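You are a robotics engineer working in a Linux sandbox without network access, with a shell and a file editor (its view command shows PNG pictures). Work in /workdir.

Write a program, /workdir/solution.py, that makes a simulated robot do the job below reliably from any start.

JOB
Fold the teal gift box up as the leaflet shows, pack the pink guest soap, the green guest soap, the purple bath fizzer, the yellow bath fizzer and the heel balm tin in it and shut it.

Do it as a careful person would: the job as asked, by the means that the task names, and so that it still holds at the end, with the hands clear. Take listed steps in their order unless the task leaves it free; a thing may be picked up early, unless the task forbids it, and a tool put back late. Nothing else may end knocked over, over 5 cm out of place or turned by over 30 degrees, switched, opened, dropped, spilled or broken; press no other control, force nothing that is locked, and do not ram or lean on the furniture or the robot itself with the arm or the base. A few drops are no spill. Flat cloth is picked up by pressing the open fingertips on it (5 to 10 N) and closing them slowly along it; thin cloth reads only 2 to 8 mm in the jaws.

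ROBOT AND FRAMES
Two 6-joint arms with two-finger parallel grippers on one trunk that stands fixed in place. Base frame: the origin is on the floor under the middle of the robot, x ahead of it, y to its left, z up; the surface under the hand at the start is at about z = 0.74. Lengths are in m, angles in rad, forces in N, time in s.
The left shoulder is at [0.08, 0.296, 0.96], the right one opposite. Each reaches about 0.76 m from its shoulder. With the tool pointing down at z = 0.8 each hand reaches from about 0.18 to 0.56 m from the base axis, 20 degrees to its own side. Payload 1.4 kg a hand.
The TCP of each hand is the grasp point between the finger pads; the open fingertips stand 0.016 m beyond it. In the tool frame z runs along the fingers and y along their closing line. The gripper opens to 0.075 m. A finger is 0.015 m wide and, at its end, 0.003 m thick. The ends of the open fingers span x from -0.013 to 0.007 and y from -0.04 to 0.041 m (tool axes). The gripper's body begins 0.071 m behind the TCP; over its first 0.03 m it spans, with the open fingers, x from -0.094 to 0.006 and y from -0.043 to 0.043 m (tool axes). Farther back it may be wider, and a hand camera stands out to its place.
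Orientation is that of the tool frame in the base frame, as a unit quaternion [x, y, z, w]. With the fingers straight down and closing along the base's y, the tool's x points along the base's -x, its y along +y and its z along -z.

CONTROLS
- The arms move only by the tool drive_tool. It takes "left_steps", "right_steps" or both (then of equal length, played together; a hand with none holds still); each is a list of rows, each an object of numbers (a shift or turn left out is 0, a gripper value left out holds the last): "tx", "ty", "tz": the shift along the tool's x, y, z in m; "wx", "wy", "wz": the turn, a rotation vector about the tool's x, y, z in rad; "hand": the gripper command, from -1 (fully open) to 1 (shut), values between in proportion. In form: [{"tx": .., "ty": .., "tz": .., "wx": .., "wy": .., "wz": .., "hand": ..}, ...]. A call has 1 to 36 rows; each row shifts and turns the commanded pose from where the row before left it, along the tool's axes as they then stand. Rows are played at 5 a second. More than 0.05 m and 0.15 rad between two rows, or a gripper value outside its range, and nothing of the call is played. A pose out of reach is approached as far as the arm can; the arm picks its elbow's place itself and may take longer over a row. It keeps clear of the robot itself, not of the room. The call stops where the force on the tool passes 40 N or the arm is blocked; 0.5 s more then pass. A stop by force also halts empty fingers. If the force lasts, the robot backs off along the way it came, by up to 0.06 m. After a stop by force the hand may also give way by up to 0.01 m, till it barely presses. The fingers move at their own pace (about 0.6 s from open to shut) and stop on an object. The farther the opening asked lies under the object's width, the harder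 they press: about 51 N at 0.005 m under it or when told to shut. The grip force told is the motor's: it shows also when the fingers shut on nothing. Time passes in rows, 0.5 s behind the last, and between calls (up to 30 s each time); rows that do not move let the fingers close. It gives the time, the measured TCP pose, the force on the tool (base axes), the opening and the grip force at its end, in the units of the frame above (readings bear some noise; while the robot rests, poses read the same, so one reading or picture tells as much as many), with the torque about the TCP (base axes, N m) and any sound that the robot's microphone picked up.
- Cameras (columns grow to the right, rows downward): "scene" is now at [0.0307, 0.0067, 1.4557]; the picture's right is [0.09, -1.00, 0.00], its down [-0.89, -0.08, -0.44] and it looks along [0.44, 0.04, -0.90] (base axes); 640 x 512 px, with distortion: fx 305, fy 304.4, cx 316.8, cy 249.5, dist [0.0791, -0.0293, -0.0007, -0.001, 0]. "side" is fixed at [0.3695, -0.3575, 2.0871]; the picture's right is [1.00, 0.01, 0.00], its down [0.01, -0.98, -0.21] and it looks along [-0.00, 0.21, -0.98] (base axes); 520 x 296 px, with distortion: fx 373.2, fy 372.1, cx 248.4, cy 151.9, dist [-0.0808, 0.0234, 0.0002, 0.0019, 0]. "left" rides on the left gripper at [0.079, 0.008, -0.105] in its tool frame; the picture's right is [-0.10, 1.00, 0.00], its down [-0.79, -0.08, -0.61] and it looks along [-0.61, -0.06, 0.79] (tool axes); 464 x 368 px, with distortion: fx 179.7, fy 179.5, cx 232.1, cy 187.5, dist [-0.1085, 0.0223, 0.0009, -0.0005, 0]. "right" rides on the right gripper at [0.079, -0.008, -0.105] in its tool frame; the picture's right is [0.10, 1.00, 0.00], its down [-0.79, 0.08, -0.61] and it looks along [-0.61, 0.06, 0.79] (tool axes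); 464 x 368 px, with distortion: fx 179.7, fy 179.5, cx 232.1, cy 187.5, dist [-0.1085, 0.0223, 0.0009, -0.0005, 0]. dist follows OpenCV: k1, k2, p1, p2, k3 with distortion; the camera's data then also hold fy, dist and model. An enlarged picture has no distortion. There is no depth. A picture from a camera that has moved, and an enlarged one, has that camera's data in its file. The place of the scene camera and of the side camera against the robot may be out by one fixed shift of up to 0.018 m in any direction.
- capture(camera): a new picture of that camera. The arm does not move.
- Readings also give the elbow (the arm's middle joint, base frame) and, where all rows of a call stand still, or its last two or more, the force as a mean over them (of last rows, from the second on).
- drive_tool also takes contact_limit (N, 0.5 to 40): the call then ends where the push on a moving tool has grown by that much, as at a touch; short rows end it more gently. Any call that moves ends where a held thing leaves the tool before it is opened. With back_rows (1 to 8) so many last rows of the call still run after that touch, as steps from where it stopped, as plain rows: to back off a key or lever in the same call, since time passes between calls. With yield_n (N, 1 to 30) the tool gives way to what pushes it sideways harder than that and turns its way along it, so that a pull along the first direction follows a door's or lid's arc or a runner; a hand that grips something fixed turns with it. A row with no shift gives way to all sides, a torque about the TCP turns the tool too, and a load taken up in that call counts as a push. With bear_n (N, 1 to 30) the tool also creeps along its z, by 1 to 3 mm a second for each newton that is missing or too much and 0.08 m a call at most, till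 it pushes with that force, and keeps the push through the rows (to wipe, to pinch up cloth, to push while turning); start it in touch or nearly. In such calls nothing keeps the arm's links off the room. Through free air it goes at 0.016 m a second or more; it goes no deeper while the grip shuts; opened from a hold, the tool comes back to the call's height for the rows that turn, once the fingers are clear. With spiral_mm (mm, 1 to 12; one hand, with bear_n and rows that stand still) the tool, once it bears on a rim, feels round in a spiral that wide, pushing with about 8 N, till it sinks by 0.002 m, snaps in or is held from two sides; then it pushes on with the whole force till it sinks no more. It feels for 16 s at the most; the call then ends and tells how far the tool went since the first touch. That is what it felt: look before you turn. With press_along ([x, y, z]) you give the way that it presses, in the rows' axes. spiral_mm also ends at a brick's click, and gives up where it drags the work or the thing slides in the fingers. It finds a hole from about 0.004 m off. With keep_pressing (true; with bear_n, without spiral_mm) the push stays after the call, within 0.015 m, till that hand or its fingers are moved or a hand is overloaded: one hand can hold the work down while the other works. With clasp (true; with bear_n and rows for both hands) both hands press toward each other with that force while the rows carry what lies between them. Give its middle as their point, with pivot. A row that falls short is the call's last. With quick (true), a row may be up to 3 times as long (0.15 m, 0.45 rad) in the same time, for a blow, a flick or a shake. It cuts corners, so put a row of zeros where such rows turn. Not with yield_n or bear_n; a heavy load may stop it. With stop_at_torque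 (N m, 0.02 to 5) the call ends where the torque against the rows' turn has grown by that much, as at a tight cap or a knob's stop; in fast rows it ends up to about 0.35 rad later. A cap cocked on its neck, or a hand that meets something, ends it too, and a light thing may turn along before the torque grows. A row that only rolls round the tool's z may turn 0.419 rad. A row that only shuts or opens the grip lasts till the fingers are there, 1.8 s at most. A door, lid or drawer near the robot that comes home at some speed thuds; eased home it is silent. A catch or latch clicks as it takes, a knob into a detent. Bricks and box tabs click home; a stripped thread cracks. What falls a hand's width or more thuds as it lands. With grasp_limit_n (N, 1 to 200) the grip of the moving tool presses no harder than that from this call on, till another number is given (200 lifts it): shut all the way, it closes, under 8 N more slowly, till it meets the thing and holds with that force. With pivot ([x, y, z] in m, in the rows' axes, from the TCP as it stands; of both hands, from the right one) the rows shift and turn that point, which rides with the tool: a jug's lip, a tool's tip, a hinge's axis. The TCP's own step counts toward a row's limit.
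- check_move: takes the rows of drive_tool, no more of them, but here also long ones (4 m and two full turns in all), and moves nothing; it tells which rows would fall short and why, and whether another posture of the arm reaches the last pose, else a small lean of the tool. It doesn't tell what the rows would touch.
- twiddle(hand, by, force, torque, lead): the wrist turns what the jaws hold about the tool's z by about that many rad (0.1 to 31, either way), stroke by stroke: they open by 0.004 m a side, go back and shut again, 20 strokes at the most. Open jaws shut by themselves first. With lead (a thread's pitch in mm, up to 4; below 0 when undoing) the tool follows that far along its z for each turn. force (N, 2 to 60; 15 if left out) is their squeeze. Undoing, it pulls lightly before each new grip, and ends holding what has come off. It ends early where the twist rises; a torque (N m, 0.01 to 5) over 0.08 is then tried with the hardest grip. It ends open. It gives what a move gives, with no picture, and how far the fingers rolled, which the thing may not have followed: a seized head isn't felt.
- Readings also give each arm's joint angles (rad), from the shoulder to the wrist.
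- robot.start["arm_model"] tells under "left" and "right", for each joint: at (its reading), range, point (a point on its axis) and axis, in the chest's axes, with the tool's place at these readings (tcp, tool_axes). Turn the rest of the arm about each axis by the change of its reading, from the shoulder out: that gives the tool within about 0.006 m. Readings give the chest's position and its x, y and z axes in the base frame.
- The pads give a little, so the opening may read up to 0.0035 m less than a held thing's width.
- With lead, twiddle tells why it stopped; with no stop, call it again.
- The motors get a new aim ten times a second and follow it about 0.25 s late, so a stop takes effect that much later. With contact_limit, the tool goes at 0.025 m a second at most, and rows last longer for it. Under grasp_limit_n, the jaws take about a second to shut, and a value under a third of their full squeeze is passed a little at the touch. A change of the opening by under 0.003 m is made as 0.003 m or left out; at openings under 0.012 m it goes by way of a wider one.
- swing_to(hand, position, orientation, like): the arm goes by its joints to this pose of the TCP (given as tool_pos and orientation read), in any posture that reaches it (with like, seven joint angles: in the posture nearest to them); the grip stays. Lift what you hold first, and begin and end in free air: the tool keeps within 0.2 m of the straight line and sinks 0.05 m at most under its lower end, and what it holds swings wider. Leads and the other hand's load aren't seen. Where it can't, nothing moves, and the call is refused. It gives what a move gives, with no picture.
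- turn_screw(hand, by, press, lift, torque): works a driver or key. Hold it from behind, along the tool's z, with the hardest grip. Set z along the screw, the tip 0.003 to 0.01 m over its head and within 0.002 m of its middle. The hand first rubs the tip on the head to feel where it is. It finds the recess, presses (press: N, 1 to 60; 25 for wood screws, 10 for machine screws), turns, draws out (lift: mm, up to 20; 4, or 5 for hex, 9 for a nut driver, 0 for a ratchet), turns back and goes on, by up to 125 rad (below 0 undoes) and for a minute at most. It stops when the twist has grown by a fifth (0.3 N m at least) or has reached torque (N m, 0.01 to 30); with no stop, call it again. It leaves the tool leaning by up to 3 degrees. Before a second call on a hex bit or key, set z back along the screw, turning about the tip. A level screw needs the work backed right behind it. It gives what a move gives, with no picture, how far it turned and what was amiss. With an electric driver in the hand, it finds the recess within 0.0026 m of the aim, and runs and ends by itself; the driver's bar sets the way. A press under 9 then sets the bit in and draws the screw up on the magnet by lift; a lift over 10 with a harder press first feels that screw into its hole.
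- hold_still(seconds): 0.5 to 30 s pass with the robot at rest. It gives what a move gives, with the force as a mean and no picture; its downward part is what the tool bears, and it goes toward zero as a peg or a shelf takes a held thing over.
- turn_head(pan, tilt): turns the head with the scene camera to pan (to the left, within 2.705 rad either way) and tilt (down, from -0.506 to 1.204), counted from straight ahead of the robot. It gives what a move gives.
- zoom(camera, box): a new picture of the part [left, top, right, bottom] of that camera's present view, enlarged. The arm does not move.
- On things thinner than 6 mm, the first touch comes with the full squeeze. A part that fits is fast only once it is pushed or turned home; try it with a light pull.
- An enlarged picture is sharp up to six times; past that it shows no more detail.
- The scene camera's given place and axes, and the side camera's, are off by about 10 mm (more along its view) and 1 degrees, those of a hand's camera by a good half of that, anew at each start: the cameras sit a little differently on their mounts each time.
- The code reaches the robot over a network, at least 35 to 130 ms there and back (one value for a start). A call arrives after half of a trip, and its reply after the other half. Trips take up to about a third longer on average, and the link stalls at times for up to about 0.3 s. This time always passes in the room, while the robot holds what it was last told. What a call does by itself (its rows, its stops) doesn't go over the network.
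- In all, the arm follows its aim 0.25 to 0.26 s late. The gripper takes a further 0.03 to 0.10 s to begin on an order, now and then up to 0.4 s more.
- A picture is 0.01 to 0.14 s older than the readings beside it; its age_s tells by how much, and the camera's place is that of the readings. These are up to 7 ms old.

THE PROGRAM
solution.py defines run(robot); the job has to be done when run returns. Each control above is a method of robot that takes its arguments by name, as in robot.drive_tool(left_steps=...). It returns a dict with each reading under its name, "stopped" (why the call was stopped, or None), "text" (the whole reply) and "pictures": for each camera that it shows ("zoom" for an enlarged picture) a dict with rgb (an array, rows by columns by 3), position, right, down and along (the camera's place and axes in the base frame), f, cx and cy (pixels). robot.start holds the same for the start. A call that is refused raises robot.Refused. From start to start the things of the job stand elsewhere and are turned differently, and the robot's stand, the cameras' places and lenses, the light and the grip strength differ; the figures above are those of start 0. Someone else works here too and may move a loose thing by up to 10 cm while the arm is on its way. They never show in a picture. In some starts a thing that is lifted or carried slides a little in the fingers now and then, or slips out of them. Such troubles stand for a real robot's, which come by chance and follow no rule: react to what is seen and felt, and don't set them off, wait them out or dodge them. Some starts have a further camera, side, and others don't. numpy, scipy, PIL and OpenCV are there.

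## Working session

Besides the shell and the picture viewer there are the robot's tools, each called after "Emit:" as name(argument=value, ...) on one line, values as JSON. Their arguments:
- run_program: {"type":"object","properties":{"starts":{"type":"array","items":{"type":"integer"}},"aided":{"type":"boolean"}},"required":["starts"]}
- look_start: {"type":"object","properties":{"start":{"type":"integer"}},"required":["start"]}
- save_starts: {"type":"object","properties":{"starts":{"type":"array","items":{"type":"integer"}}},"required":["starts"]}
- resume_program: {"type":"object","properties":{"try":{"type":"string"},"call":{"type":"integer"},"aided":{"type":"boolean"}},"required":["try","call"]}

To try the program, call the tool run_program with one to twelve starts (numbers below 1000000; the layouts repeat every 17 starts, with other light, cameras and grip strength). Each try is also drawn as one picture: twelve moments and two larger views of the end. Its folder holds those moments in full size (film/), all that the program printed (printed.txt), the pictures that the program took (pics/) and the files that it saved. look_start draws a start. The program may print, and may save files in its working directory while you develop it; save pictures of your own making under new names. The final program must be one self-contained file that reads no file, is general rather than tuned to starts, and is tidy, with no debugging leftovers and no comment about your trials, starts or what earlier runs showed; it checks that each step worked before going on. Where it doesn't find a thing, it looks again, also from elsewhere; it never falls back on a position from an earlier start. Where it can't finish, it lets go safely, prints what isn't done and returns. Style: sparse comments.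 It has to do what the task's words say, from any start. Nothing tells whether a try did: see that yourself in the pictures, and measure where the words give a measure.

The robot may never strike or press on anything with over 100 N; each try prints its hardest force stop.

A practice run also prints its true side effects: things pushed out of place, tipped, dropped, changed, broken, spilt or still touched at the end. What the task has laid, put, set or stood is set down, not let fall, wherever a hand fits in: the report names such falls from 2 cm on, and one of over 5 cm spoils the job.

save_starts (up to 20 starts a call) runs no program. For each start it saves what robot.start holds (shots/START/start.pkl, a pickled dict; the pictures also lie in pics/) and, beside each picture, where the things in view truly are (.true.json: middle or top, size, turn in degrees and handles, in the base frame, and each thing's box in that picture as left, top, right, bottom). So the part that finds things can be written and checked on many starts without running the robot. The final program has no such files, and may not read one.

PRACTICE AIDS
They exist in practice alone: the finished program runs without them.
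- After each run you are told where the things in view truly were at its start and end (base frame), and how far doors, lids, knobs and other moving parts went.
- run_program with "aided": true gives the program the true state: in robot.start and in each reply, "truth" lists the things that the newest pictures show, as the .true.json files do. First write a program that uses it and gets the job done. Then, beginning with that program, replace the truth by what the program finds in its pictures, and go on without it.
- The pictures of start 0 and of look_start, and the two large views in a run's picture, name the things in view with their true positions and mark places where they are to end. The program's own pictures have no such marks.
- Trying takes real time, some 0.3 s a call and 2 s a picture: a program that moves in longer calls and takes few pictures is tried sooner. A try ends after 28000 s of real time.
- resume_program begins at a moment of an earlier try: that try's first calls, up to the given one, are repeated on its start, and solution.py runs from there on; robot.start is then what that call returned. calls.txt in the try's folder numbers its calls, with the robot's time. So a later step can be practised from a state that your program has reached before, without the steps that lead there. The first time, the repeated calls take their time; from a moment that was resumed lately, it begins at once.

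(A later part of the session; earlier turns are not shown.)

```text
truly, at the end (base frame, m): teal gift box middle [0.361, -0.206, 0.742], turned 176.0 degrees; pink guest soap middle [0.383, 0.138, 0.753], turned -87.0 degrees; teal gift box inside top [0.361, -0.208, 0.743], turned 176.0 degrees; green guest soap middle [0.465, 0.056, 0.753], turned -86.0 degrees; purple bath fizzer middle [0.383, 0.056, 0.753], turned -89.0 degrees; yellow bath fizzer middle [0.465, 0.138, 0.753], turned -90.0 degrees; heel balm tin middle [0.545, 0.099, 0.753], turned -90.0 degrees; teal gift box lid flap middle [0.342, -0.512, 0.742], turned to 0.0 degrees (shut 90.0, open 0.0); teal gift box right lid wing middle [0.241, -0.412, 0.742], turned to 0.0 degrees (shut 90.0, open 0.0); teal gift box lid middle [0.348, -0.415, 0.742], turned to -0.0 degrees (shut 90.0, open 0.0); teal gift box left lid wing middle [0.454, -0.425, 0.742], turned to 0.3 degrees (shut 90.0, open 0.0); teal gift box right back ear middle [0.285, -0.282, 0.774], turned to 84.9 degrees (shut 90.0, open 0.0); teal gift box back wall middle [0.354, -0.313, 0.742], turned to 0.0 degrees (shut 90.0, open 0.0); teal gift box left back ear middle [0.421, -0.291, 0.769], turned to 85.1 degrees (shut 90.0, open 0.0); soap tray middle [0.463, 0.098, 0.745], turned -90.0 degrees; teal gift box right side middle [0.263, -0.2, 0.766], turned to 73.7 degrees (shut 90.0, open 0.0)
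truly, parts that move: teal gift box right front ear turns from 90 (shut) to 0 (open) degrees: -0 at the start, -7.1 to 150.1 on the way, 86.9 at the end; teal gift box right side turns from 90 (shut) to 0 (open) degrees: 0 at the start, 0 to 139.6 on the way, 73.7 at the end; teal gift box front wall turns from 90 (shut) to 0 (open) degrees: -0 at the start, -0.1 to 39.2 on the way, 8.5 at the end; teal gift box wall top turns from 90 (shut) to 0 (open) degrees: -0 at the start, -0.4 to 81 on the way, 30.3 at the end; teal gift box inner wall turns from 90 (shut) to 0 (open) degrees: -0 at the start, -0 to 45.3 on the way, 13 at the end; teal gift box right back ear turns from 90 (shut) to 0 (open) degrees: 0 at the start, -7.4 to 147.2 on the way, 84.9 at the end; teal gift box back wall turns from 90 (shut) to 0 (open) degrees: -0 at the start, -0.1 to 0.2 on the way, 0 at the end; teal gift box left front ear turns from 90 (shut) to 0 (open) degrees: -0 at the start, -23.9 to 149.2 on the way, 85.9 at the end
Stopped: the tabs do not click into their slots. Not done: roll the inner wall over and lock its tabs; fold the lid's wings and flap up; raise the back wall; pack the treats; shut the lid; put the tray back.
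```

View /workdir/runs/109_start1021/film.png

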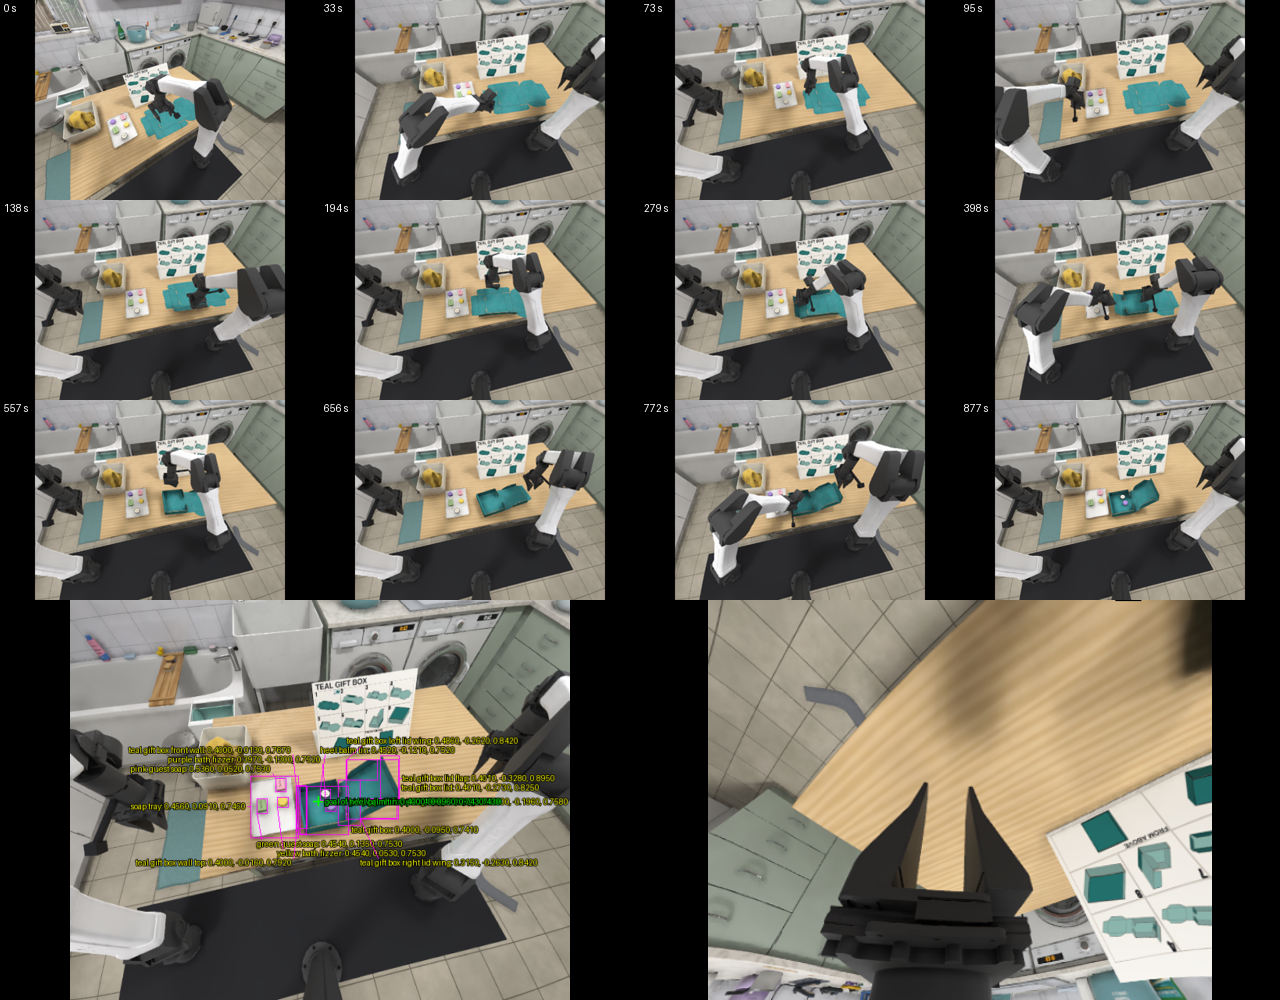

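View /workdir/runs/109_start1032/film.png

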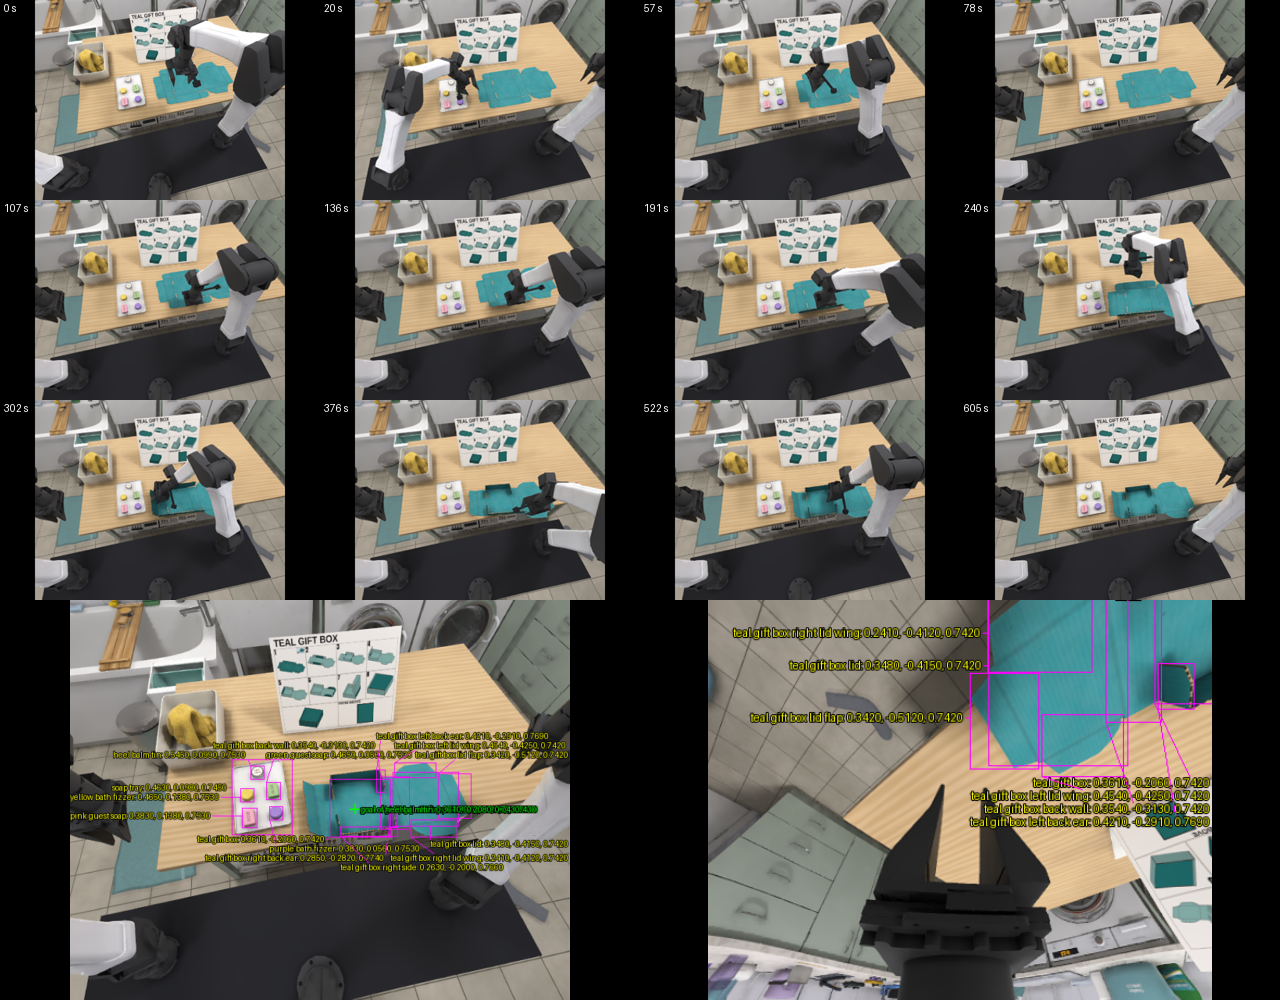

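```bash
cd /workdir && cp -r src src_109 && cp solution.py sol_109.py && cat src/85_packer.py
```

```text
class Packer(Bench):
    """Moves the treats and their tray."""

    def survey(self):
        near = np.array([450, 130])
        view = self.rig.zoom(ROOM.world([np.r_[near, 0]]), 230)
        seen = [spot.at[:2] for treat in TREATS if (spot := find_treat(view, treat, near, 230))]
        self.find_tray(np.median(seen or [near], axis=0))
        self.tray_home = self.tray
        self.table = FreeTable(self.rig.overview(), self.box, self.tray)
        self.find_treats(self.tray.at[:2], 150)

    def tray_reach(self):
        """How far the tray spreads to either side of its middle."""
        return abs(self.tray.R[1, :2]) @ TRAY / 2

    def make_room(self):
        least = self.origin[1] + self.tray_reach() + 20
        if self.tray.at[1] < least - 12:
            self.slide_tray(self.table.place_for_tray(self.tray, least))

    def put_tray_back(self):
        self.find_tray(self.tray.at[:2])
        if self.tray.apart(self.tray_home) > 30:
            most = self.tray_home.at[1] - self.tray_reach() - 100
            self.persist('the box is in the way of the tray', lambda: self.box.at[1] < most + 8,
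                         lambda: self.push_box(most))
            self.slide_tray(self.tray_home)

    def push_box(self, to_y):
        at = At((0, 84, 33), tool(-90, 42, 90), 70)
        self.approach('left', at.shifted(15 * EY), 45)
        self.box = self.box.moved(0, to_y - self.box.at[1])
        self.go(left=[at, at, at.backed(80)], pace=10)

    def slide_tray(self, place):
        """Takes the tray by its left rim, on the line of the move through its middle."""
        rig = self.rig
        for _ in range(4):
            tray = self.tray
            place = Frame(*place.at[:2], tray.yaw + (place.yaw - tray.yaw + 90) % 180 - 90)
            if tray.apart(place) < 25:
                return
            quarter = round(tray.yaw / 90)
            half_x, half_y = np.roll(TRAY, quarter) / 2
            start, end = tray.moved(0, 0, -90 * quarter), place.moved(0, 0, -90 * quarter)
            dx, dy, _ = start.local(end.world([0, 0, 0]))
            at = At((np.clip(half_y * dx / (dy or 1), 45 - half_x, half_x - 45), half_y - 2, 5), tool(0, 15), 24)
            try:
                rig.travel(start, 'left', at.shifted(25 * EZ))
                rig.settle('left')
                rig.go(start, left=[at] * 2 + [at._replace(jaws=0)] * 6, pace=8, grip=30)
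                rig.go(end, left=[at._replace(jaws=0)] * 3 + [at] * 3 + [at.shifted(60 * EZ)], pace=8, swing=0.04)
            except Snag:
                self.release()
            self.find_tray((tray.at + place.at)[:2] / 2)
        raise Stuck('the tray does not come along')

    def astray(self):
        """The treats that are not at their places, those in the box first."""
        off = [treat for treat in TREATS if np.linalg.norm(self.spots[treat].at - self.box.moved(*treat.place).at) > 12]
        return sorted(off, key=lambda treat: self.wall_distance(self.spots[treat].at) > 0)

    def wall_distance(self, point):
        """How far a point of the table lies outside the box's walls."""
        return (abs(self.box.local(ROOM.world(point))[:2]) - (91.5, 79)).max()

    def pack(self):
        missed = {}
        for _ in range(16):
            box, tray = self.box.at[:2], self.tray.at[:2]
            self.find_treats((box + tray) / 2, np.linalg.norm(box - tray) / 2 + 100)
            if not self.astray():
                return
            treat = self.astray()[0]
            try:
                self.look()
                lean = self.pick(treat, missed)
                self.put(treat, lean)
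            except Snag:
                self.set_down()
        raise Stuck(f'the {treat.name} is not in the box')

    def grasp(self, treat, spot):
        """The grip within reach that leaves the fingers most room, and how far it leans."""
        def room(bearing):
            hand = Frame(*spot.at[:2], bearing)
            fingers = [hand.moved(x, side * (treat.width / 2 + 12)).at for side in (-1, 1) for x in (-5, 12)]
            gaps = [np.linalg.norm(finger - self.spots[other].at) - other.length / 2
                    for finger in fingers for other in TREATS if other != treat]
            gaps += [abs(self.wall_distance(finger)) - 8 for finger in fingers]
            return min(gaps + [self.table.room[self.table.cell(hand.moved(30, 0).at)] - 45, 12])

        arm, options = self.rig.arms['left'], []
        for bearing in range(-105, 76, 15) if treat.width == treat.length else (spot.yaw - 180, spot.yaw):
            for lean in sorted(range(-10, 40, 4), key=lambda lean: abs(lean - treat.lean - 2)):
                at = At(spot.at + 8.5 * EZ, tool(bearing, lean, bearing + 180), treat.width + 20)
                if arm.reaches(ROOM, at):
                    options.append((0.3 * abs(lean - treat.lean) + 0.03 * abs(bearing + 25) - room(bearing), at, lean))
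                    break
        if not options:
            raise Stuck(f'the {treat.name} is out of reach')
        return min(options, key=lambda option: option[0])[1:]

    def pick(self, treat, missed):
        """Where the hand camera does not find the treat, the scene camera has to see it there a second time."""
        rig, spot = self.rig, self.spots[treat]
        rig.travel(ROOM, 'left', self.grasp(treat, spot)[0].shifted(60 * EZ))
        rig.settle('left')
        seen = find_treat(rig.hand_view('left'), treat, spot.at[:2], 18)
        if not seen and np.linalg.norm(missed.get(treat, ROOM).at - spot.at) > 5:
            missed[treat] = spot
            raise Snag('it is not where it was')
        at, lean = self.grasp(treat, seen or spot)
        rig.go(ROOM, left=[at.shifted(60 * EZ), at.shifted(22 * EZ)])
        rig.settle('left')
        rig.go(ROOM, left=[at] * 2 + [at._replace(jaws=0)] * 7, pace=10, grip=12)
        self.check_hold(treat)
        return lean

    def check_hold(self, treat):
        if abs(self.rig.opening('left') - treat.width) > 8:
            raise Snag('it is not in the hand')

    def put(self, treat, lean):
        """Carries the treat low, lifts it over the front wall and sets it down."""
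        rig, bearing = self.rig, -30 * (treat.width == treat.length)
        at = At(np.r_[treat.place, 7.5], tool(bearing, max(lean, treat.lean - 8), bearing + 180), 0)
        start = At(self.box.local(rig.goals['left'].point), self.box.R.T @ rig.goals['left'].turn, 0)
        low = start.shifted(35 * EZ)
        before_wall = low.shifted(-max(low.point[1] - 135, 0) * EY)
        self.go(left=[low, before_wall, before_wall.shifted(35 * EZ), at.shifted(70 * EZ)], pace=20)
        self.check_hold(treat)
        self.go(left=[at.shifted(28 * EZ)], pace=20)
        rig.settle('left')
        self.check_hold(treat)
        self.go(left=[at.shifted(height * EZ) for height in (18, 10, 4, 1, 0, 0)])
        free = at._replace(jaws=treat.width + 8)
        self.go(left=[free] * 3 + [free.shifted(20 * EZ), free.shifted(80 * EZ)])

    def set_down(self):
        """Lowers whatever the left hand still holds till it rests, and lets go."""
        rig = self.rig
        if rig.opening('left') > 12 and rig.goals['left'].jaws == 0:
            here = ROOM.local(rig.arms['left'].tip)
            way = [At(np.r_[here[:2], z], rig.goals['left'].turn) for z in np.arange(here[2], 8, -10)]
            with suppress(Snag):
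                rig.servo(ROOM, 'left', way, most=4)
        self.release()
```

```bash
cd /workdir && cat src/60_rig.py src/70_bench.py
```

```text
class At(NamedTuple):
    """A waypoint: the point between the fingertips, the hand's turn, the opening (None keeps it), the force to
    push with, and how far along the closing line that force acts."""
    point: np.ndarray
    turn: np.ndarray
    jaws: float = None
    push: np.ndarray = (0, 0, 0)
    finger: float = 0

    def shifted(self, by):
        return self._replace(point=np.add(self.point, by))

    def backed(self, distance):
        return self.shifted(-distance * self.turn[:, 2])


PARKED = {'left': At((300, 350, 200), tool(), 30), 'right': At((300, -580, 190), tool(camera=135), 30)}


class Rig:
    """The robot: both arms, driven through waypoints, and its cameras."""

    def __init__(self, robot):
        self.robot, self.reply = robot, robot.start
        self.arms = {hand: Arm(hand, robot.start) for hand in HANDS}
        self.goals = {hand: At(arm.tip, arm.pose[1], 1000 * arm.width) for hand, arm in self.arms.items()}
        self.adrift = set()
        self.clicks = 0
        self.scene, self.scene_shift = None, np.zeros(6)
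        self.balance = {camera: np.ones(3) for camera in HANDS + ('scene',)}

    def call(self, control, **arguments):
        reply = getattr(self.robot, control)(**arguments)
        self.clicks += str(reply.get('heard')).count('click')
        if 'left_tool_pos' in reply:
            self.reply = reply
            for arm in self.arms.values():
                arm.update(reply)
        return reply

    def wait(self, seconds):
        self.call('hold_still', seconds=seconds)

    def opening(self, hand):
        return 1000 * self.arms[hand].width

    def overview(self):
        self.scene = View(self.call('capture', camera='scene')['pictures']['scene'], self.balance['scene'])
        self.scene.shift(self.scene_shift)
        return self.scene

    def zoom(self, points, margin):
        """An enlarged scene picture of these points and so many mm round them."""
        self.scene.shift(self.scene_shift)
        uv = self.scene.project(np.vstack([points + np.r_[corner, 0] for corner in oblong(margin / 500)]))[0]
        size = np.array(self.scene.rgb.shape[1::-1])
        half = min((np.ptp(uv, axis=0) / size).max(), 1) * size / 2
        middle = np.clip((uv.min(0) + uv.max(0)) / 2, half, size - half)
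        reply = self.call('zoom', camera='scene', box=[int(v) for v in np.r_[middle - half, middle + half]])
        view = View(reply['pictures']['zoom'], self.balance['scene'])
        view.shift(self.scene_shift)
        return view

    def hand_view(self, hand):
        self.wait(0.5)
        view = View(self.call('capture', camera=hand)['pictures'][hand], self.balance[hand])
        self.arms[hand].place_camera(view)
        return view

    def balance_on_box(self, camera, view):
        """Takes a camera's colour cast out, going by the box's teal."""
        teal = view.rgb[is_teal(view.rgb)]
        if len(teal) > 2000:
            teal = np.median(teal, axis=0)
            self.balance[camera] = self.balance[camera] * (0.47, 1, 1) * teal[1] / teal

    def plan(self, hand, frame, way, pace, swing, ease):
        """The commanded pose and opening for each row."""
        arm, rows, q = self.arms[hand], [], self.arms[hand].q
        for at in way:
            old = self.goals[hand]
            new = self.goals[hand] = At(frame.world(at.point), frame.R @ at.turn,
                                        old.jaws if at.jaws is None else at.jaws, frame.R @ at.push, at.finger)
            spin = rotvec(old.turn.T @ new.turn)
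            changes = 1000 * (new.point - old.point) / pace, spin / swing, (new.push - old.push) / 3
            n = max(1, int(np.ceil(np.linalg.norm(changes, axis=1).max() - 1e-6)))
            for t in np.arange(1, n + 1) / n:
                point, _, jaws, push, finger = (np.add(a, t * np.subtract(b, a)) for a, b in zip(old, new))
                aim, q = arm.aim_tip(point, old.turn @ turn(t * spin), q, push, finger)
                rows.append((aim, jaws if ease and at.jaws is not None else at.jaws))
        return rows

    def go(self, frame, pace=30, swing=0.145, grip=None, ease=False, **ways):
        """Takes one hand or both through their waypoints, at pace mm and swing rad a row at most. The jaws get
        their new opening at once, or bit by bit with ease, and press with grip newtons at most."""
        plans = {hand: self.plan(hand, frame, way, pace, swing, ease) for hand, way in ways.items()}
        options = {} if grip is None else {'grasp_limit_n': grip}
        n, k, slips = max(map(len, plans.values())), 0, 0
        while k < n:
            rows, reached = {hand + '_steps': [] for hand in plans}, []
            while k < n and len(reached) < 36:
                targets = {hand: plan[min(k, len(plan) - 1)] for hand, plan in plans.items()}
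                steps = {hand: self.arms[hand].step_to(aim) for hand, (aim, _) in targets.items()}
                excess = max(1, *(np.linalg.norm(step.reshape(2, 3).T / (0.048, 0.148), axis=0).max()
                                  for step in steps.values()))
                for hand, (_, jaws) in targets.items():
                    rows[hand + '_steps'].append(self.arms[hand].row(steps[hand] / excess, jaws))
                k += int(excess == 1)
                reached.append(k)
            reply = self.call('drive_tool', **rows, **options)
            trouble = reply['stopped'] or ('hand out of reach' in reply['text'] and 'a pose is out of reach')
            if trouble:
                # A stop resets the command of both hands to about where they are.
                for hand, arm in self.arms.items():
                    plans.setdefault(hand, [(arm.aim, None)])
                    arm.aim = arm.read
                self.adrift = set(HANDS)
                row, slips = re.search(r'row (\d+)', reply['text']), slips + 1
                harmless = 'left the tool' in trouble or re.search(r'at its end.*short by 0\.0[01]', reply['text'])
                if not harmless or not row or slips > 12:
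                    for hand, arm in self.arms.items():
                        self.goals[hand] = At(arm.tip, arm.pose[1], self.goals[hand].jaws)
                    raise Snag(trouble)
                k = min(reached[min(int(row[1]), len(reached)) - 1], n - 1)

    def settle(self, hand):
        """Brings a hand in free air onto its goal, against the friction in its joints."""
        arm = self.arms[hand]
        aim = arm.aim
        if hand in self.adrift:
            with suppress(self.robot.Refused):
                self.call('swing_to', hand=hand, position=aim[0].tolist(),
                          orientation=Rot.from_matrix(aim[1]).as_quat().tolist(),
                          like=list(self.reply[hand + '_joint angles']))
                self.adrift.discard(hand)
        q = arm.inverse(*aim, arm.q)[0]
        for _ in range(2):
            if np.linalg.norm(arm.tip - self.goals[hand].point) < 0.0015:
                return
            lag = np.clip(q - arm.inverse(*arm.read, arm.q)[0], -0.025, 0.025)
            poses = [arm.forward(q + lag)[:2]] * 4 + [aim]
            self.call('drive_tool', **{hand + '_steps': [arm.row(arm.step_to(pose)) for pose in poses]})

    def servo(self, frame, hand, way, most=14, extra=(0, 0, 0), **options):
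        """Like go, but what the hand falls short at one waypoint is made up for by pushing harder at the next."""
        arm = self.arms[hand]
        for at in way:
            push = np.add(at.push, extra)
            push = push * min(1, most / max(np.linalg.norm(push), 1e-9))
            self.go(frame, **{hand: [at._replace(push=push)]}, **options)
            (p, R), goal, finger = arm.pose, self.goals[hand], at.finger / 1000 * EY
            short = goal.point + goal.turn @ finger - p - R @ (TIP + finger)
            extra = push - at.push + 0.8 * frame.R.T @ np.linalg.solve(arm.compliance(TIP + finger), short)
        return extra

    def travel(self, frame, hand, at, height=90):
        """Up to a height that clears the work, across with the wrist turning through its middle, and down."""
        old = self.goals[hand]
        start, R = frame.local(old.point), frame.R.T @ old.turn
        above = [point + max(height - point[2], 0) * EZ for point in (start, np.array(at.point, float))]
        way = [At(above[0], R), At(above[1], at.turn, at.jaws), at]
        if np.linalg.norm(rotvec(R.T @ at.turn)) > 2:
            way.insert(1, At((above[0] + above[1]) / 2, frame.R.T @ tool(0, 10), at.jaws))
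        self.go(frame, grip=200, **{hand: way})

    def parked(self, hand):
        return np.linalg.norm(self.goals[hand].point - ROOM.world(PARKED[hand].point)) < 0.03

    def park(self, *hands, height=120):
        for hand in hands:
            if not self.parked(hand):
                self.travel(ROOM, hand, PARKED[hand], height)

    def let_go(self, *hands):
        """Stops pushing, opens the jaws a little and draws the fingers straight back."""
        for hand in hands:
            arm = self.arms[hand]
            here = At(ROOM.local(arm.tip), arm.pose[1], min(self.opening(hand) + 16, 75))
            rise = np.clip(170 - here.point[2], 0, 40) * EZ
            way = [here] * 4 + [here.backed(10).shifted(rise / 2), here.backed(25).shifted(rise)]
            if not self.parked(hand):
                with suppress(Snag):
                    self.go(ROOM, pace=12, grip=200, **{hand: way})


SIGHTS = {'right': [((370, -250, 130), tool(0, 0, 200)), ((310, -370, 70), tool(0, 25, 250)),
                    ((440, -370, 70), tool(0, 0, 110)), ((420, -180, 70), tool(90, 20, 200)),
                    ((310, -170, 60), tool(0, 30, 270)), ((460, -200, 60), tool(0, 0, 270)),
                    ((380, -70, 70), tool(90, 30, 270)), ((400, -170, 70), tool(180, 10, 150))],
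          'left': [((385, -70, 100), tool(-45, 20, 135)), ((310, -50, 70), tool(0, 25, 90)),
                   ((440, -60, 70), tool(-90, 30, 180)), ((370, -140, 70), tool(-60, 35, 200)),
                   ((395, 20, 70), tool(0, 0, 150)), ((345, -115, 70), tool(-50, 30, 60))]}


class Bench:
    """What is known of the table, and the looking that keeps it up to date."""

    def __init__(self, rig):
        self.rig = rig
        self.box, self.angles, self.loose = None, dict.fromkeys(PANELS, 0.0), {}
        self.tray, self.table, self.spots = None, None, {}
        self.origin = np.zeros(2)
        self.holding = set()

    def find_box(self):
        """Finds the flat blank and, by its known shape, corrects the scene camera's place and colours."""
        rig = self.rig
        rig.park(*HANDS)
        for pan, tilt in ((-0.2, 1.05), (-0.5, 0.95), (0.2, 0.95)):
            rig.call('turn_head', pan=pan, tilt=tilt)
            self.box = spot_box(rig.overview(), self.angles)
            if self.box:
                rig.balance_on_box('scene', rig.scene)
                view = rig.zoom(self.corners(), 50)
                self.fit(view)
                if fit_camera(view, self.box) is not None:
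                    rig.scene_shift = view.moved
                    return
        raise Stuck('the flat teal box is not in sight')

    def calibrate(self, hand):
        """Learns where the hand truly is from what its camera sees of its own fingers and of the flat blank."""
        rig, arm = self.rig, self.rig.arms[hand]
        for shift in ((0, 0, 0), (30, 0, 10), (-20, 20, 20)):
            box, misses, closeups, tips = self.box, [], [], None
            arm.forget()
            for i, (point, R) in enumerate(SIGHTS[hand]):
                rig.travel(ROOM, hand, At(point, R, 75 if i < 3 else 0).shifted(shift), 60)
                view = rig.hand_view(hand)
                rig.balance_on_box(hand, view)
                spread = fit_camera(view, box)
                if spread is not None:
                    spread += np.diag(np.repeat([0.0007, 0.003], 3)) ** 2
                    misses.append(np.linalg.norm(arm.learn(arm.camera_basis(view), view.moved, spread)[:3]))
                if i < 3:
                    closeups.append(View(rig.call('zoom', camera=hand, box=[140, 115, 324, 235])['pictures']['zoom']))
                if i == 2 and (tips := fingertips(closeups)) is not None:
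                    arm.learn_seat(closeups[-1], tips)
            offset = 1000 * arm.offset(arm.q)[0][:2]
            rig.park(hand)
            self.look()
            if tips is not None and len(misses) >= 4 and max(misses) < 0.009 and self.box.apart(box) < 3:
                self.origin += offset / len(HANDS)
                return
        raise Stuck(f'the {hand} hand cannot get its bearings on the box')

    def before_robot(self, x, y, yaw):
        """A frame at this place as the arms reckon it."""
        return Frame(*self.origin + (x, y), yaw)

    def corners(self):
        placed = fold(self.angles)
        return self.box.world(np.vstack([corners @ placed[name][0].T + placed[name][1] for name, corners, *_ in FACES]))

    def clearance(self):
        return self.box.local(self.corners())[:, 2].max() + 35

    def compare(self, view):
        return BoxFit(view, self.box, self.angles, self.loose, self.table.decoys(view) if self.table else 0)

    def fit(self, view, creases=(), doubt=np.inf):
        fit = self.compare(view)
        fit.refine(16, 3)
        fit.refine(8, 3)
        if len(creases) > 1:
            fit.scan(creases[:2], 15)
        for blur in (4, 2):
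            for name in creases:
                fit.scan([name], 3)
            fit.refine(blur)
        worst = max([4 * fit.doubt['x'], 4 * fit.doubt['y']] + [fit.doubt[name] for name in creases[:1]])
        if fit.misfit() > 0.02 or worst > doubt:
            return False
        self.box, self.angles = fit.state()
        return True

    def look(self, *ranges):
        """Finds the box anew, searching each crease named in ranges between two angles. Where that fails, the
        hands that hold nothing get out of the way for a wider look."""
        rig, creases = self.rig, [name for name, *_ in ranges]
        self.loose.update({name: bounds for name, *bounds in ranges})
        if self.fit(rig.zoom(self.corners(), 35), creases, 3):
            return
        rig.park(*(hand for hand in HANDS if hand not in self.holding), height=self.clearance())
        if self.fit(rig.zoom(self.corners(), 60), creases):
            return
        for self.box in (self.box, spot_box(rig.overview(), self.angles) or self.box):
            if self.fit(rig.zoom(self.corners(), 100), creases + [name for name in self.loose if name not in creases]):
                return
        raise Stuck('the box cannot be made out')

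    def find_treats(self, near, reach):
        self.rig.park('left', height=95)
        view = self.rig.zoom(ROOM.world([np.r_[near, 0]]), reach)
        for treat in TREATS:
            self.spots[treat] = find_treat(view, treat, near, reach) or self.search(treat)

    def search(self, treat):
        """Looks for a treat all over the table, then down into the box and round it with the left hand."""
        rig = self.rig
        for near in np.array([(x, y) for y in (80, -180, 340, -440) for x in (330, 580)]):
            spot = find_treat(rig.zoom(ROOM.world([np.r_[near, 0]]), 170), treat, near, 140)
            if spot and not self.table.blocked[self.table.cell(spot.at)]:
                return spot
        for near in (self.box.at[:2] + (0, 40), np.array([400, 60]), np.array([400, 220])):
            rig.travel(ROOM, 'left', At(np.r_[near, 130], tool(-30, 20, 150), 75), 130)
            spot = find_treat(rig.hand_view('left'), treat, near, 130)
            rig.park('left')
            if spot:
                return spot
        raise Stuck(f'the {treat.name} is not in sight')

    def find_tray(self, near):
        self.rig.park('left', height=95)
        for shift in ((0, 0), (0, -100), (0, 100), (100, 0), (-100, 0)):
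            self.tray = find_tray(self.rig.zoom(ROOM.world([np.r_[near + shift, 0]]), 240), near + shift)
            if self.tray:
                return
        raise Stuck('the tray is not in sight')

    def go(self, **arguments):
        self.rig.go(self.box, **arguments)

    def tip(self, hand):
        return self.box.local(self.rig.arms[hand].tip)

    def approach(self, hand, at, gap=60, height=None):
        """Brings a hand along its fingers to a waypoint in free air, after a glance that the box is still there."""
        rig, hover = self.rig, at.backed(gap)
        rig.park(*set(HANDS) - self.holding - {hand}, height=max(self.clearance(), 95) if hand == 'left' else 95)
        rig.travel(self.box, hand, hover, height or self.clearance())
        if self.compare(rig.zoom(self.corners(), 35)).misfit() > 0.02:
            self.look()
            rig.travel(self.box, hand, hover, height or self.clearance())
        if gap:
            self.go(**{hand: [at.backed(15), at]})
        rig.settle(hand)

    def release(self):
        self.rig.let_go(*sorted(HANDS, key=lambda hand: hand in self.holding))
        self.holding = set()

    def persist(self, trouble, done, attempt, *ranges, tries=4):
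        """Repeats an attempt, and a look at what came of it, till the thing is done."""
        for _ in range(tries):
            if done():
                return
            try:
                attempt()
            except Snag:
                self.release()
            self.look(*ranges)
        if trouble and not done():
            raise Stuck(trouble)
```

```bash
cd /workdir && cat src/80_folder.py src/90_run.py
```

```text
def yz(angle):
    return np.array([0, cos(angle), sin(angle)])


def on_front(front, radius):
    """The point of the front wall where the left hand works, so far from its foot."""
    return np.array([-10, 81.6, 1.5]) + radius * yz(front)


def on_lid(back, lid, x, radius, above):
    """A point so far from the lid's hinge and so far off its inner face."""
    way = 180 - back - lid
    return np.array([x, -81.6, 1.5]) + 50.9 * yz(180 - back) + radius * yz(way) + above * yz(way - 90)


def on_flap(back, lid, flap, x, radius, outside=0):
    return on_lid(back, lid, x, 153 + radius * cos(flap) + outside * sin(flap),
                  radius * sin(flap) - outside * cos(flap))


def across_front(lean, pitch):
    """A hand that closes across the front wall, its fingers leaning toward the back wall and away from the robot."""
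    return about(EX, -lean) @ tool(0, pitch)


def squeeze(y, lean=0, press=0, jaws=0):
    """The left hand low down on both the front wall and the inner one."""
    return At((-10, y, 17), across_front(lean, 28), jaws, -press * EZ)


FRONT_RANGES = ('front', 0, 95), ('inner', -50, 110)
ON_BASE = At((0, -45, 4), across_front(-25, 15), 0)


class Folder(Creaser):
    """The leaflet's steps."""

    def fold_sides(self):
        ahead = self.box.moved(*NEAR_SIDE.hinge).at[0] - self.origin[0]
        self.fold_up(NEAR_SIDE._replace(back=np.interp(ahead, (340, 400), (-12, -30))) if ahead > 305 else FAR_SIDE, 62)
        if self.angles['near side'] < 82:
            self.carry(self.before_robot(405, -200, 0))
            self.fold_up(NEAR_SIDE, 76, 82)
        self.carry(self.before_robot(385, -200, -7))
        self.fold_up(FAR_SIDE, 76, 82)

    def fold_ears(self):
        # Once the ears stand, the hand no longer gets at the inner wall's crease.
        self.fold_up(INNER, 12)
        for place, sy in (('front', 1), ('back', -1)):
            for side in (FAR_SIDE, NEAR_SIDE):
                ear = side.name.replace('side', place + ' ear')
                self.persist(f'the {ear} does not stay in', lambda: self.angles[ear] >= 78,
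                             lambda: self.turn_ear(side, ear, sy), (ear, -25, 110))

    def turn_ear(self, side, ear, sy):
        if sy > 0 and self.angles[ear] < 10:
            self.fold_up(side, 74)
        sx, start, lean = cos(side.bearing), self.angles[ear] - 3, 90 - self.angles[side.name]
        radius = 42 if sx > 0 else 32

        def at(angle, jaws, press=0, height=35, lean=4):
            wall = about(EY, lean * sx)
            point = (91.5 * sx, 78.4 * sy, 1.5) + wall @ (-sx * radius * sin(angle), sy * radius * cos(angle), height)
            pitch = np.interp(height, (40, 85), (22, 8)) * (sx > 0)
            R = wall @ tool(camera=180 + sx * sy * (max(angle, 12) - 90)) @ about(EY, -pitch)
            return At(point, R, jaws, -press * EZ)

        self.approach('right', at(start, 44, height=85, lean=lean), 0)
        self.go(right=[at(start, 44, lean=lean)] + [at(start + 9, 0)] * 6 + [at(start + 15, 0)] * 2,
                swing=0.12, grip=45)
        if self.rig.opening('right') < 1:
            raise Snag('the ear is not in the jaws')
        self.go(right=[at(angle, 0, np.interp(angle, (12, 30), (2, 9))) for angle in np.linspace(start + 21, 152, 18)])
        self.rig.wait(4)
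        self.go(right=[at(angle, 0, np.interp(angle, (85, 130), (0, 9))) for angle in np.linspace(152, 88, 9)]
                + [at(88, 30)] * 3 + [at(88, 30, height=85)])

    def hook(self):
        return self.angles['top'] + self.angles['inner']

    def raise_front(self):
        self.carry(self.before_robot(385, -200, -3))
        self.persist('the top of the front wall takes no crease',
                     lambda: self.angles['front'] >= 9 and self.hook() >= 50, self.crease_top, *FRONT_RANGES)

    def lock_front(self):
        self.rig.clicks = 0
        self.persist('the tabs do not click into their slots',
                     lambda: self.rig.clicks >= 2 and self.angles['front'] >= 80, self.roll_over, *FRONT_RANGES)
        self.loose = {ear: (45, 110) for ear in ('far back ear', 'near back ear')}
        for locked in ('front', 'top', 'inner', 'far side', 'near side', 'far front ear', 'near front ear'):
            self.angles[locked] = 89.5
        self.look()

    def hold_base(self):
        if 'right' not in self.holding:
            self.approach('right', ON_BASE.shifted(80 * EZ), 0)
            self.go(right=[ON_BASE.shifted(10 * EZ)])
            self.holding.add('right')
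            self.go(right=[ON_BASE, ON_BASE._replace(push=-24 * EZ)], pace=5)

    def crease_top(self):
        """Pulls the front wall up by the inner one, then bends it at the first of the two creases between them,
        which is the stiffer and would not give by itself."""
        def pinch(front, way, jaws, pull=0, radius=26):
            R = across_front(90 - way, np.interp(way, (35, 60), (8, 25)))
            return At(on_front(front, 57.8) + radius * yz(way), R, jaws, pull * yz(front + 90))

        def deep(front, way, jaws, press=0, radius=-1):
            R = across_front(90 - way, np.interp(way, (45, 60, 105), (12, 20, 38)))
            return At(on_front(front, 50.8) + radius * yz(way), R, jaws, press * yz(front - 90))

        self.hold_base()
        front, way = self.angles['front'], self.angles['front'] + self.hook()
        if way < 35:
            way_in = [pinch(0, 40, 28)._replace(point=(-10, y, z) + 14 * yz(130))
                      for y, z in ((205, 60), (200, 12), (178, 7), (168, 10))] + [pinch(0, 40, 0)] * 6
        else:
            way_in = [pinch(front, way, 28, radius=85), pinch(front, way, 28)] + [pinch(front, way, 0)] * 6
        self.approach('left', way_in[0], 0)
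        self.go(left=way_in[1:], grip=35)
        self.go(left=[pinch(5, 42, 0, 3), pinch(15, 48, 0, 4)] + [pinch(55, 66, 0, 4)] * 3 + [pinch(28, 50, 0)],
                pace=8, swing=0.12)
        self.go(left=[pinch(26, 48, 20)] * 3 + [deep(25, 48, 20, radius=15)] + [deep(25, 48, 20)] * 2
                + [deep(25, 48, 0)] * 6, pace=10)
        self.go(left=[deep(20, 70, 0, 4), deep(14, 92, 0, 6)] + [deep(8, 112, 0, 8)] * 2, pace=5, swing=0.12)
        self.rig.wait(3)
        self.go(left=[deep(30, 114, 0, 2)] + [deep(60, 116, 0, -1)] * 2, pace=8)
        self.rig.wait(3)
        self.angles.update(front=18, top=49, inner=20)
        self.go(left=[deep(42, 100, 0)] + [deep(42, 100, 30)] * 3 + [deep(42, 100, 30, radius=75)], swing=0.12)

    def roll_over(self):
        """The outer finger raises the front wall, and the inner one rolls the inner wall down."""
        def under(front, radius, lean, jaws, push=(0, 0), gap=1.5):
            return At(on_front(front, radius) + gap * yz(front - 90) - jaws / 2 * yz(-lean),
                      across_front(lean, np.interp(lean, (30, 55), (25, 8))), jaws, (0, *push))

        self.hold_base()
        front = np.clip(self.angles['front'], 17, 70)
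        self.approach('left', under(70, 125, 25, 75), 0)
        self.go(left=[under(front + 10, 85, 45, 75), under(front, 62, 52, 75, gap=10)])
        self.go(left=[under(front, 40, 52, 75, gap=min(front - 11, 10))], pace=10)
        gently = {'pace': 6, 'swing': 0.08, 'ease': True}
        self.rig.servo(self.box, 'left', [under(55, 40, 50, 75, (-2, 1)), under(72, 40, 48, 75, (-4, 1)),
                                          under(85, 39, 45, 75, (-5, 0)), under(88, 38, 43, 52, (-3, 0))], **gently)
        self.angles.update(front=50, top=45, inner=65)
        # A front wall pushed past upright levers the ears in, and the inner wall jams on them; so the hand eases off.
        for ease in (0, 1, 2.5, 4, 5.5):
            self.go(left=[under(90, 34, 38, 48, (ease, -2), 2.5)] * 2, **gently)
            self.go(left=[under(90, 31, 28, 46, (ease + 1, -6), 2.5)] * 2, **gently)
            if self.tip('left')[2] < 38:
                break
        else:
            raise Snag('the inner wall does not get past the ears')
        self.go(left=[under(90, 21, 15, 38, (-1, -5), 2.5)] + [under(90, 19, 2, 27, (0, -4), 3)] * 2,
                right=[ON_BASE._replace(push=-14 * EZ)], **gently)
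        self.draw_home()
        self.seat_tabs()

    def draw_home(self):
        if self.tip('left')[2] > 20:
            self.go(left=[squeeze(71, 2, 7, 28)] * 8)
        way_home = [squeeze(y, lean) for y, lean in ((72, 1), (74, 5), (76, 8), (77, 7), (78, 3), (78, 0), (78, 0))]
        self.go(left=[squeeze(70, -4, 1.5)] * 3 + way_home, pace=3, swing=0.12, grip=200)
        for lean in (-5, 4, -6, 0) * 3:
            if self.rig.opening('left') > 10:
                self.go(left=[squeeze(78, lean, 3).shifted(-EZ)] * 3, swing=0.12)
        if not 6 < self.rig.opening('left') < 12:
            raise Snag('the inner wall is not home')

    def seat_tabs(self):
        """The right hand presses on top of the wall while the left one eases its grip, till both tabs have clicked."""
        rig, at = self.rig, At((68, 76, 55), tool(145, 20, 110), 0)
        beside = at.backed(40).shifted(-150 * EY)
        way = [ON_BASE, ON_BASE.shifted(85 * EZ), beside._replace(turn=ON_BASE.turn), beside, at.backed(40)]
        self.go(left=[squeeze(78, 0, 3)] * 2, grip=15)
        self.go(right=way)
        rig.settle('right')
        for attempt in range(3):
            if attempt:
                self.draw_home()
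            self.box = self.box.moved(0, self.tip('left')[1] - 78.5)
            self.go(right=[at.backed(10)])
            rig.settle('right')
            presses = [at._replace(push=-force * EZ) for force in (6, 15, 22)]
            rig.servo(self.box, 'right', [at.backed(4)] * 2 + presses, most=26, pace=4)
            self.go(left=[squeeze(78, 0, 3)] * 4, grip=5)
            self.go(left=[squeeze(78, jaws=28)] * 5, grip=200)
            self.go(right=[at._replace(push=-28 * EZ)] * 5 + [at.backed(1), at.backed(15)])
            if rig.clicks >= 2:
                break
        else:
            self.go(right=way[::-1] + [ON_BASE._replace(push=-12 * EZ)], pace=15)
            raise Snag('the tabs are not in')
        self.angles.update(front=89, top=89, inner=90)
        self.go(right=[at.backed(40), beside])
        self.go(left=[squeeze(78, jaws=30).shifted(75 * EZ)])
        self.holding = set()
        rig.park('left')

    def fold_wing(self, wing):
        self.fold_up(wing, 70)
        self.persist(f'the {wing.name} does not stay up', lambda: self.angles[wing.name] >= 90,
                     lambda: self.flatten(wing._replace(camera=270 - wing.bearing)), (wing.name, 45, 120), tries=2)

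    def fold_lid(self):
        self.fold_wing(FAR_WING)
        self.carry(self.before_robot(385, -170, 8))
        self.fold_wing(NEAR_WING)
        self.fold_up(FLAP, 48)
        self.fold_wing(NEAR_WING)
        self.carry(self.before_robot(395, -85, 0))
        self.fold_wing(FAR_WING)

    def nudge_ear(self, sx):
        at = At((45 * sx, -110, 35), tool(camera=220 if sx > 0 else 180), 0)
        self.approach('right', at, 55)
        self.go(right=[at.shifted(41 * EY)] * 3 + [at, at.backed(55)], pace=15)

    def raise_back(self):
        self.loose.update({'far wing': (80, 110), 'near wing': (80, 110), 'flap': (45, 95)})
        for ear, sx in (('far back ear', 1), ('near back ear', -1)):
            self.persist(None, lambda: self.angles[ear] >= 83, lambda: self.nudge_ear(sx), (ear, 45, 110), tries=2)
        ranges = ('back', 0, 90), ('lid', -15, 30)
        self.persist('the lid does not stay off the table', lambda: self.lid_height() > 45, self.lift_lid, *ranges)
        self.persist('the back wall does not stay up', lambda: self.lid_height() > 100, self.push_back_up, *ranges)
        self.release()

    def lid_height(self):
        return on_lid(self.angles['back'], self.angles['lid'], 0, 135, 0)[2]

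    def hold_front(self):
        if 'left' not in self.holding:
            at = At((-30, 78, 32), across_front(-1, 35), 0)
            self.approach('left', at._replace(jaws=30).shifted(45 * EZ), 0, 110)
            self.holding.add('left')
            self.go(left=[at._replace(jaws=30)] + [at] * 6 + [at._replace(push=-8 * EZ)], pace=25, grip=45)

    def lift_lid(self):
        """Lifts the lid by its flap, so that it stays high enough for a finger to get behind it."""
        def pinch(back, lid, flap, jaws, pull=0, radius=27):
            R = tool(90, 90 - back - lid - flap)
            return At(on_flap(back, lid, flap, -25, radius), R, jaws, pull * yz(90 - back - lid))

        self.hold_front()
        now = self.angles['back'], self.angles['lid'], self.angles['flap']
        self.approach('right', pinch(*now, 30, radius=60), 30)
        self.go(right=[pinch(*now, 30)] + [pinch(*now, 0)] * 6, grip=20)
        self.go(right=[pinch(20, 5, 60, 0, 1.5), pinch(40, 8, 55, 0, 1.5), pinch(62, 8, 45, 0, 1.5)], pace=12)
        self.rig.wait(3)
        self.angles.update(back=24)
        self.go(right=[pinch(45, 3, 55, 0), pinch(27, 0, 60, 0)] + [pinch(27, 0, 60, 30)] * 3
                + [pinch(27, 0, 60, 30, radius=80)], pace=12)

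    @staticmethod
    def behind(back, lid, radius, push=0, gap=4, drag=0):
        """The shut right hand with its tip on the outside of the lid."""
        way = 180 - back - lid
        return At(on_lid(back, lid, 0, radius, -gap), tool(90, 38), 0, push * (yz(way - 90) - drag * yz(way)))

    def way_behind(self):
        back, lid = self.angles['back'], self.angles['lid']
        near = self.behind(back, lid, 135, gap=35)
        return [At((-20, -315, 170), tool(90, 10), 0), At((-10, -320, max(near.point[2], 70)), tool(90, 30), 0), near]

    def get_behind(self):
        self.approach('right', self.way_behind()[0], 0)
        self.go(right=self.way_behind()[1:])

    def push_back_up(self):
        behind = self.behind
        self.hold_front()
        self.get_behind()
        self.go(right=[behind(self.angles['back'] + 12, 2, 132, 0.5, 12), behind(54, 4, 132, 1),
                       behind(70, 6, 132, 1.5), behind(88, 9, 130, 2), behind(90, 14, 130, 2.3)], pace=10)
        self.rig.wait(4)
        self.angles.update(back=38, lid=0)
        self.go(right=[behind(70, 3, 135), behind(45, 0, 138)] + self.way_behind()[::-1], pace=15)

    def shut_lid(self):
        pressed = False

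        def attempt():
            nonlocal pressed
            tucked = self.lid_turn() >= 160
            if tucked:
                self.press_lid()
            else:
                self.tuck_flap()
            pressed = tucked

        self.persist('the lid does not stay shut', lambda: pressed and self.lid_turn() >= 177.5, attempt,
                     ('back', 20, 92), ('lid', -10, 96), ('flap', 45, 95), tries=7)

    def lid_turn(self):
        return self.angles['back'] + self.angles['lid']

    def bring_lid_over(self):
        """The right hand pushes the lid over the box, which the left one keeps from sliding."""
        stop = At((-10, 85, 44), tool(-90, 60), 0)
        self.approach('left', stop.shifted(15 * EY), 45, 95)
        self.go(left=[stop])
        self.holding.add('left')
        self.get_behind()
        back, lid = self.angles['back'], self.angles['lid']
        for to_back, to_lid, radius, push in ((70, 3, 136, 1), (88, 6, 132, 1.8), (90, 20, 126, 2.3),
                                              (90, 35, 118, 2.3), (90, 55, 108, 2.3)):
            self.go(right=[self.behind(max(back, to_back), max(lid, to_lid), radius, push, drag=0.4)], pace=10)
        self.angles.update(back=88, lid=55)
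        self.loose.update(back=(20, 95), lid=(-10, 100))
        if self.fit(self.rig.zoom(self.corners(), 35), ['lid']) and self.lid_turn() < 133:
            raise Snag('the lid has caught on something')
        self.go(left=[stop.shifted((0, 40, 11))])

    def tuck_flap(self):
        """The left hand bends the flap in and leads it down behind the inner wall; the right one backs the box."""
        rig = self.rig

        def span(point, push=(0, 0), lean=23, jaws=49, finger=1):
            R = across_front(lean, 20)
            return At(point - finger * jaws / 2 * R[:, 1], R, jaws, (0, *push), finger * jaws / 2)

        def flap(lid, angle, gap=2.5):
            return on_flap(90, lid, angle, -10, 28, gap)

        def backing(y, z, push=0):
            return At((0, y, z), tool(90, 38), 0, push * EY)

        def feel_box():
            self.box = self.box.moved(0, self.tip('right')[1] + 84.5)

        self.bring_lid_over()
        self.go(left=[span(point, lean=40) for point in ((-10, 135, 135), flap(55, 60, 20), flap(55, 60, 10))])
        rig.settle('left')
        self.go(left=[span(flap(56, 70), (-0.7, -1.5), 40)] * 2, pace=5)
        self.go(right=[backing(-40, 120), backing(-105, 70), backing(-100, 42),
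                       backing(-85, 42), backing(-85, 42, 0.5)], pace=15)
        self.go(left=[span(flap(60, 88), (-2, -1), 28)] * 2, right=[backing(-85, 42, 1.5)] * 2, pace=5, swing=0.12)
        feel_box()
        self.go(left=[span((-10, 66, 93), (-2.5, -1))], right=[backing(-85, 42, 2.5)] * 2, pace=5)
        feel_box()
        rig.servo(self.box, 'left', [span((-10, 66, z), (-2.5, -2)) for z in (86, 76, 66, 56)], pace=5)
        self.angles.update(back=87, lid=92, flap=88)
        self.go(left=[span((-10, 72, 56), (-1, -2), 12, 53), span((-10, 76, 57), (0, -2), 0, 56)],
                pace=4, swing=0.05, ease=True)
        self.go(left=[span((-10, 20, 54), (0, -4), -3, 56, -1)] * 2, right=[backing(-87, 42)] * 2, swing=0.05)
        rig.wait(4)
        away = [span((-10, y, z), (0, 0), lean, 56, -1) for y, z, lean in ((22, 72, 0), (60, 120, 12), (220, 150, 12))]
        self.go(left=away, right=[backing(-100, 44), backing(-280, 100)], pace=15)
        self.holding = set()

    def press_lid(self):
        def at(height, press=0):
            return At((0, 45, height), tool(90, 15), 0, -press * EZ)

        self.approach('right', at(85), 25)
        self.rig.servo(self.box, 'right', [at(70, 1), at(62, 2), at(57, 2.5), at(57, 2.5)], most=6, pace=4)
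        self.rig.wait(2)
        self.angles.update(back=87, lid=93, flap=88)
        self.go(right=[at(58), at(90)], pace=10)
        self.rig.park('right')


class Job(Folder, Packer):
    def get_ready(self):
        self.find_box()
        for hand in HANDS:
            self.calibrate(hand)
        self.survey()

    def steps(self):
        return [('find the box and the treats', self.get_ready),
                ('make room for folding', self.make_room),
                ('fold the sides up', self.fold_sides),
                ('fold the ears in', self.fold_ears),
                ('raise the front wall', self.raise_front),
                ('roll the inner wall over and lock its tabs', self.lock_front),
                ("fold the lid's wings and flap up", self.fold_lid),
                ('raise the back wall', self.raise_back),
                ('pack the treats', self.pack),
                ('shut the lid', self.shut_lid),
                ('put the tray back', self.put_tray_back)]


def run(robot):
    job = Job(Rig(robot))
    steps = job.steps()
    try:
        while steps:
            steps[0][1]()
            steps.pop(0)
        print('The box is folded, packed and shut.')
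    except (Snag, Stuck, robot.Refused) as trouble:
        print(f'Stopped: {trouble}. Not done: ' + '; '.join(name for name, _ in steps) + '.')
        job.set_down()
    try:
        job.rig.park(*HANDS)
    except Snag as trouble:
        print(f'The hands are not parked: {trouble}.')
```

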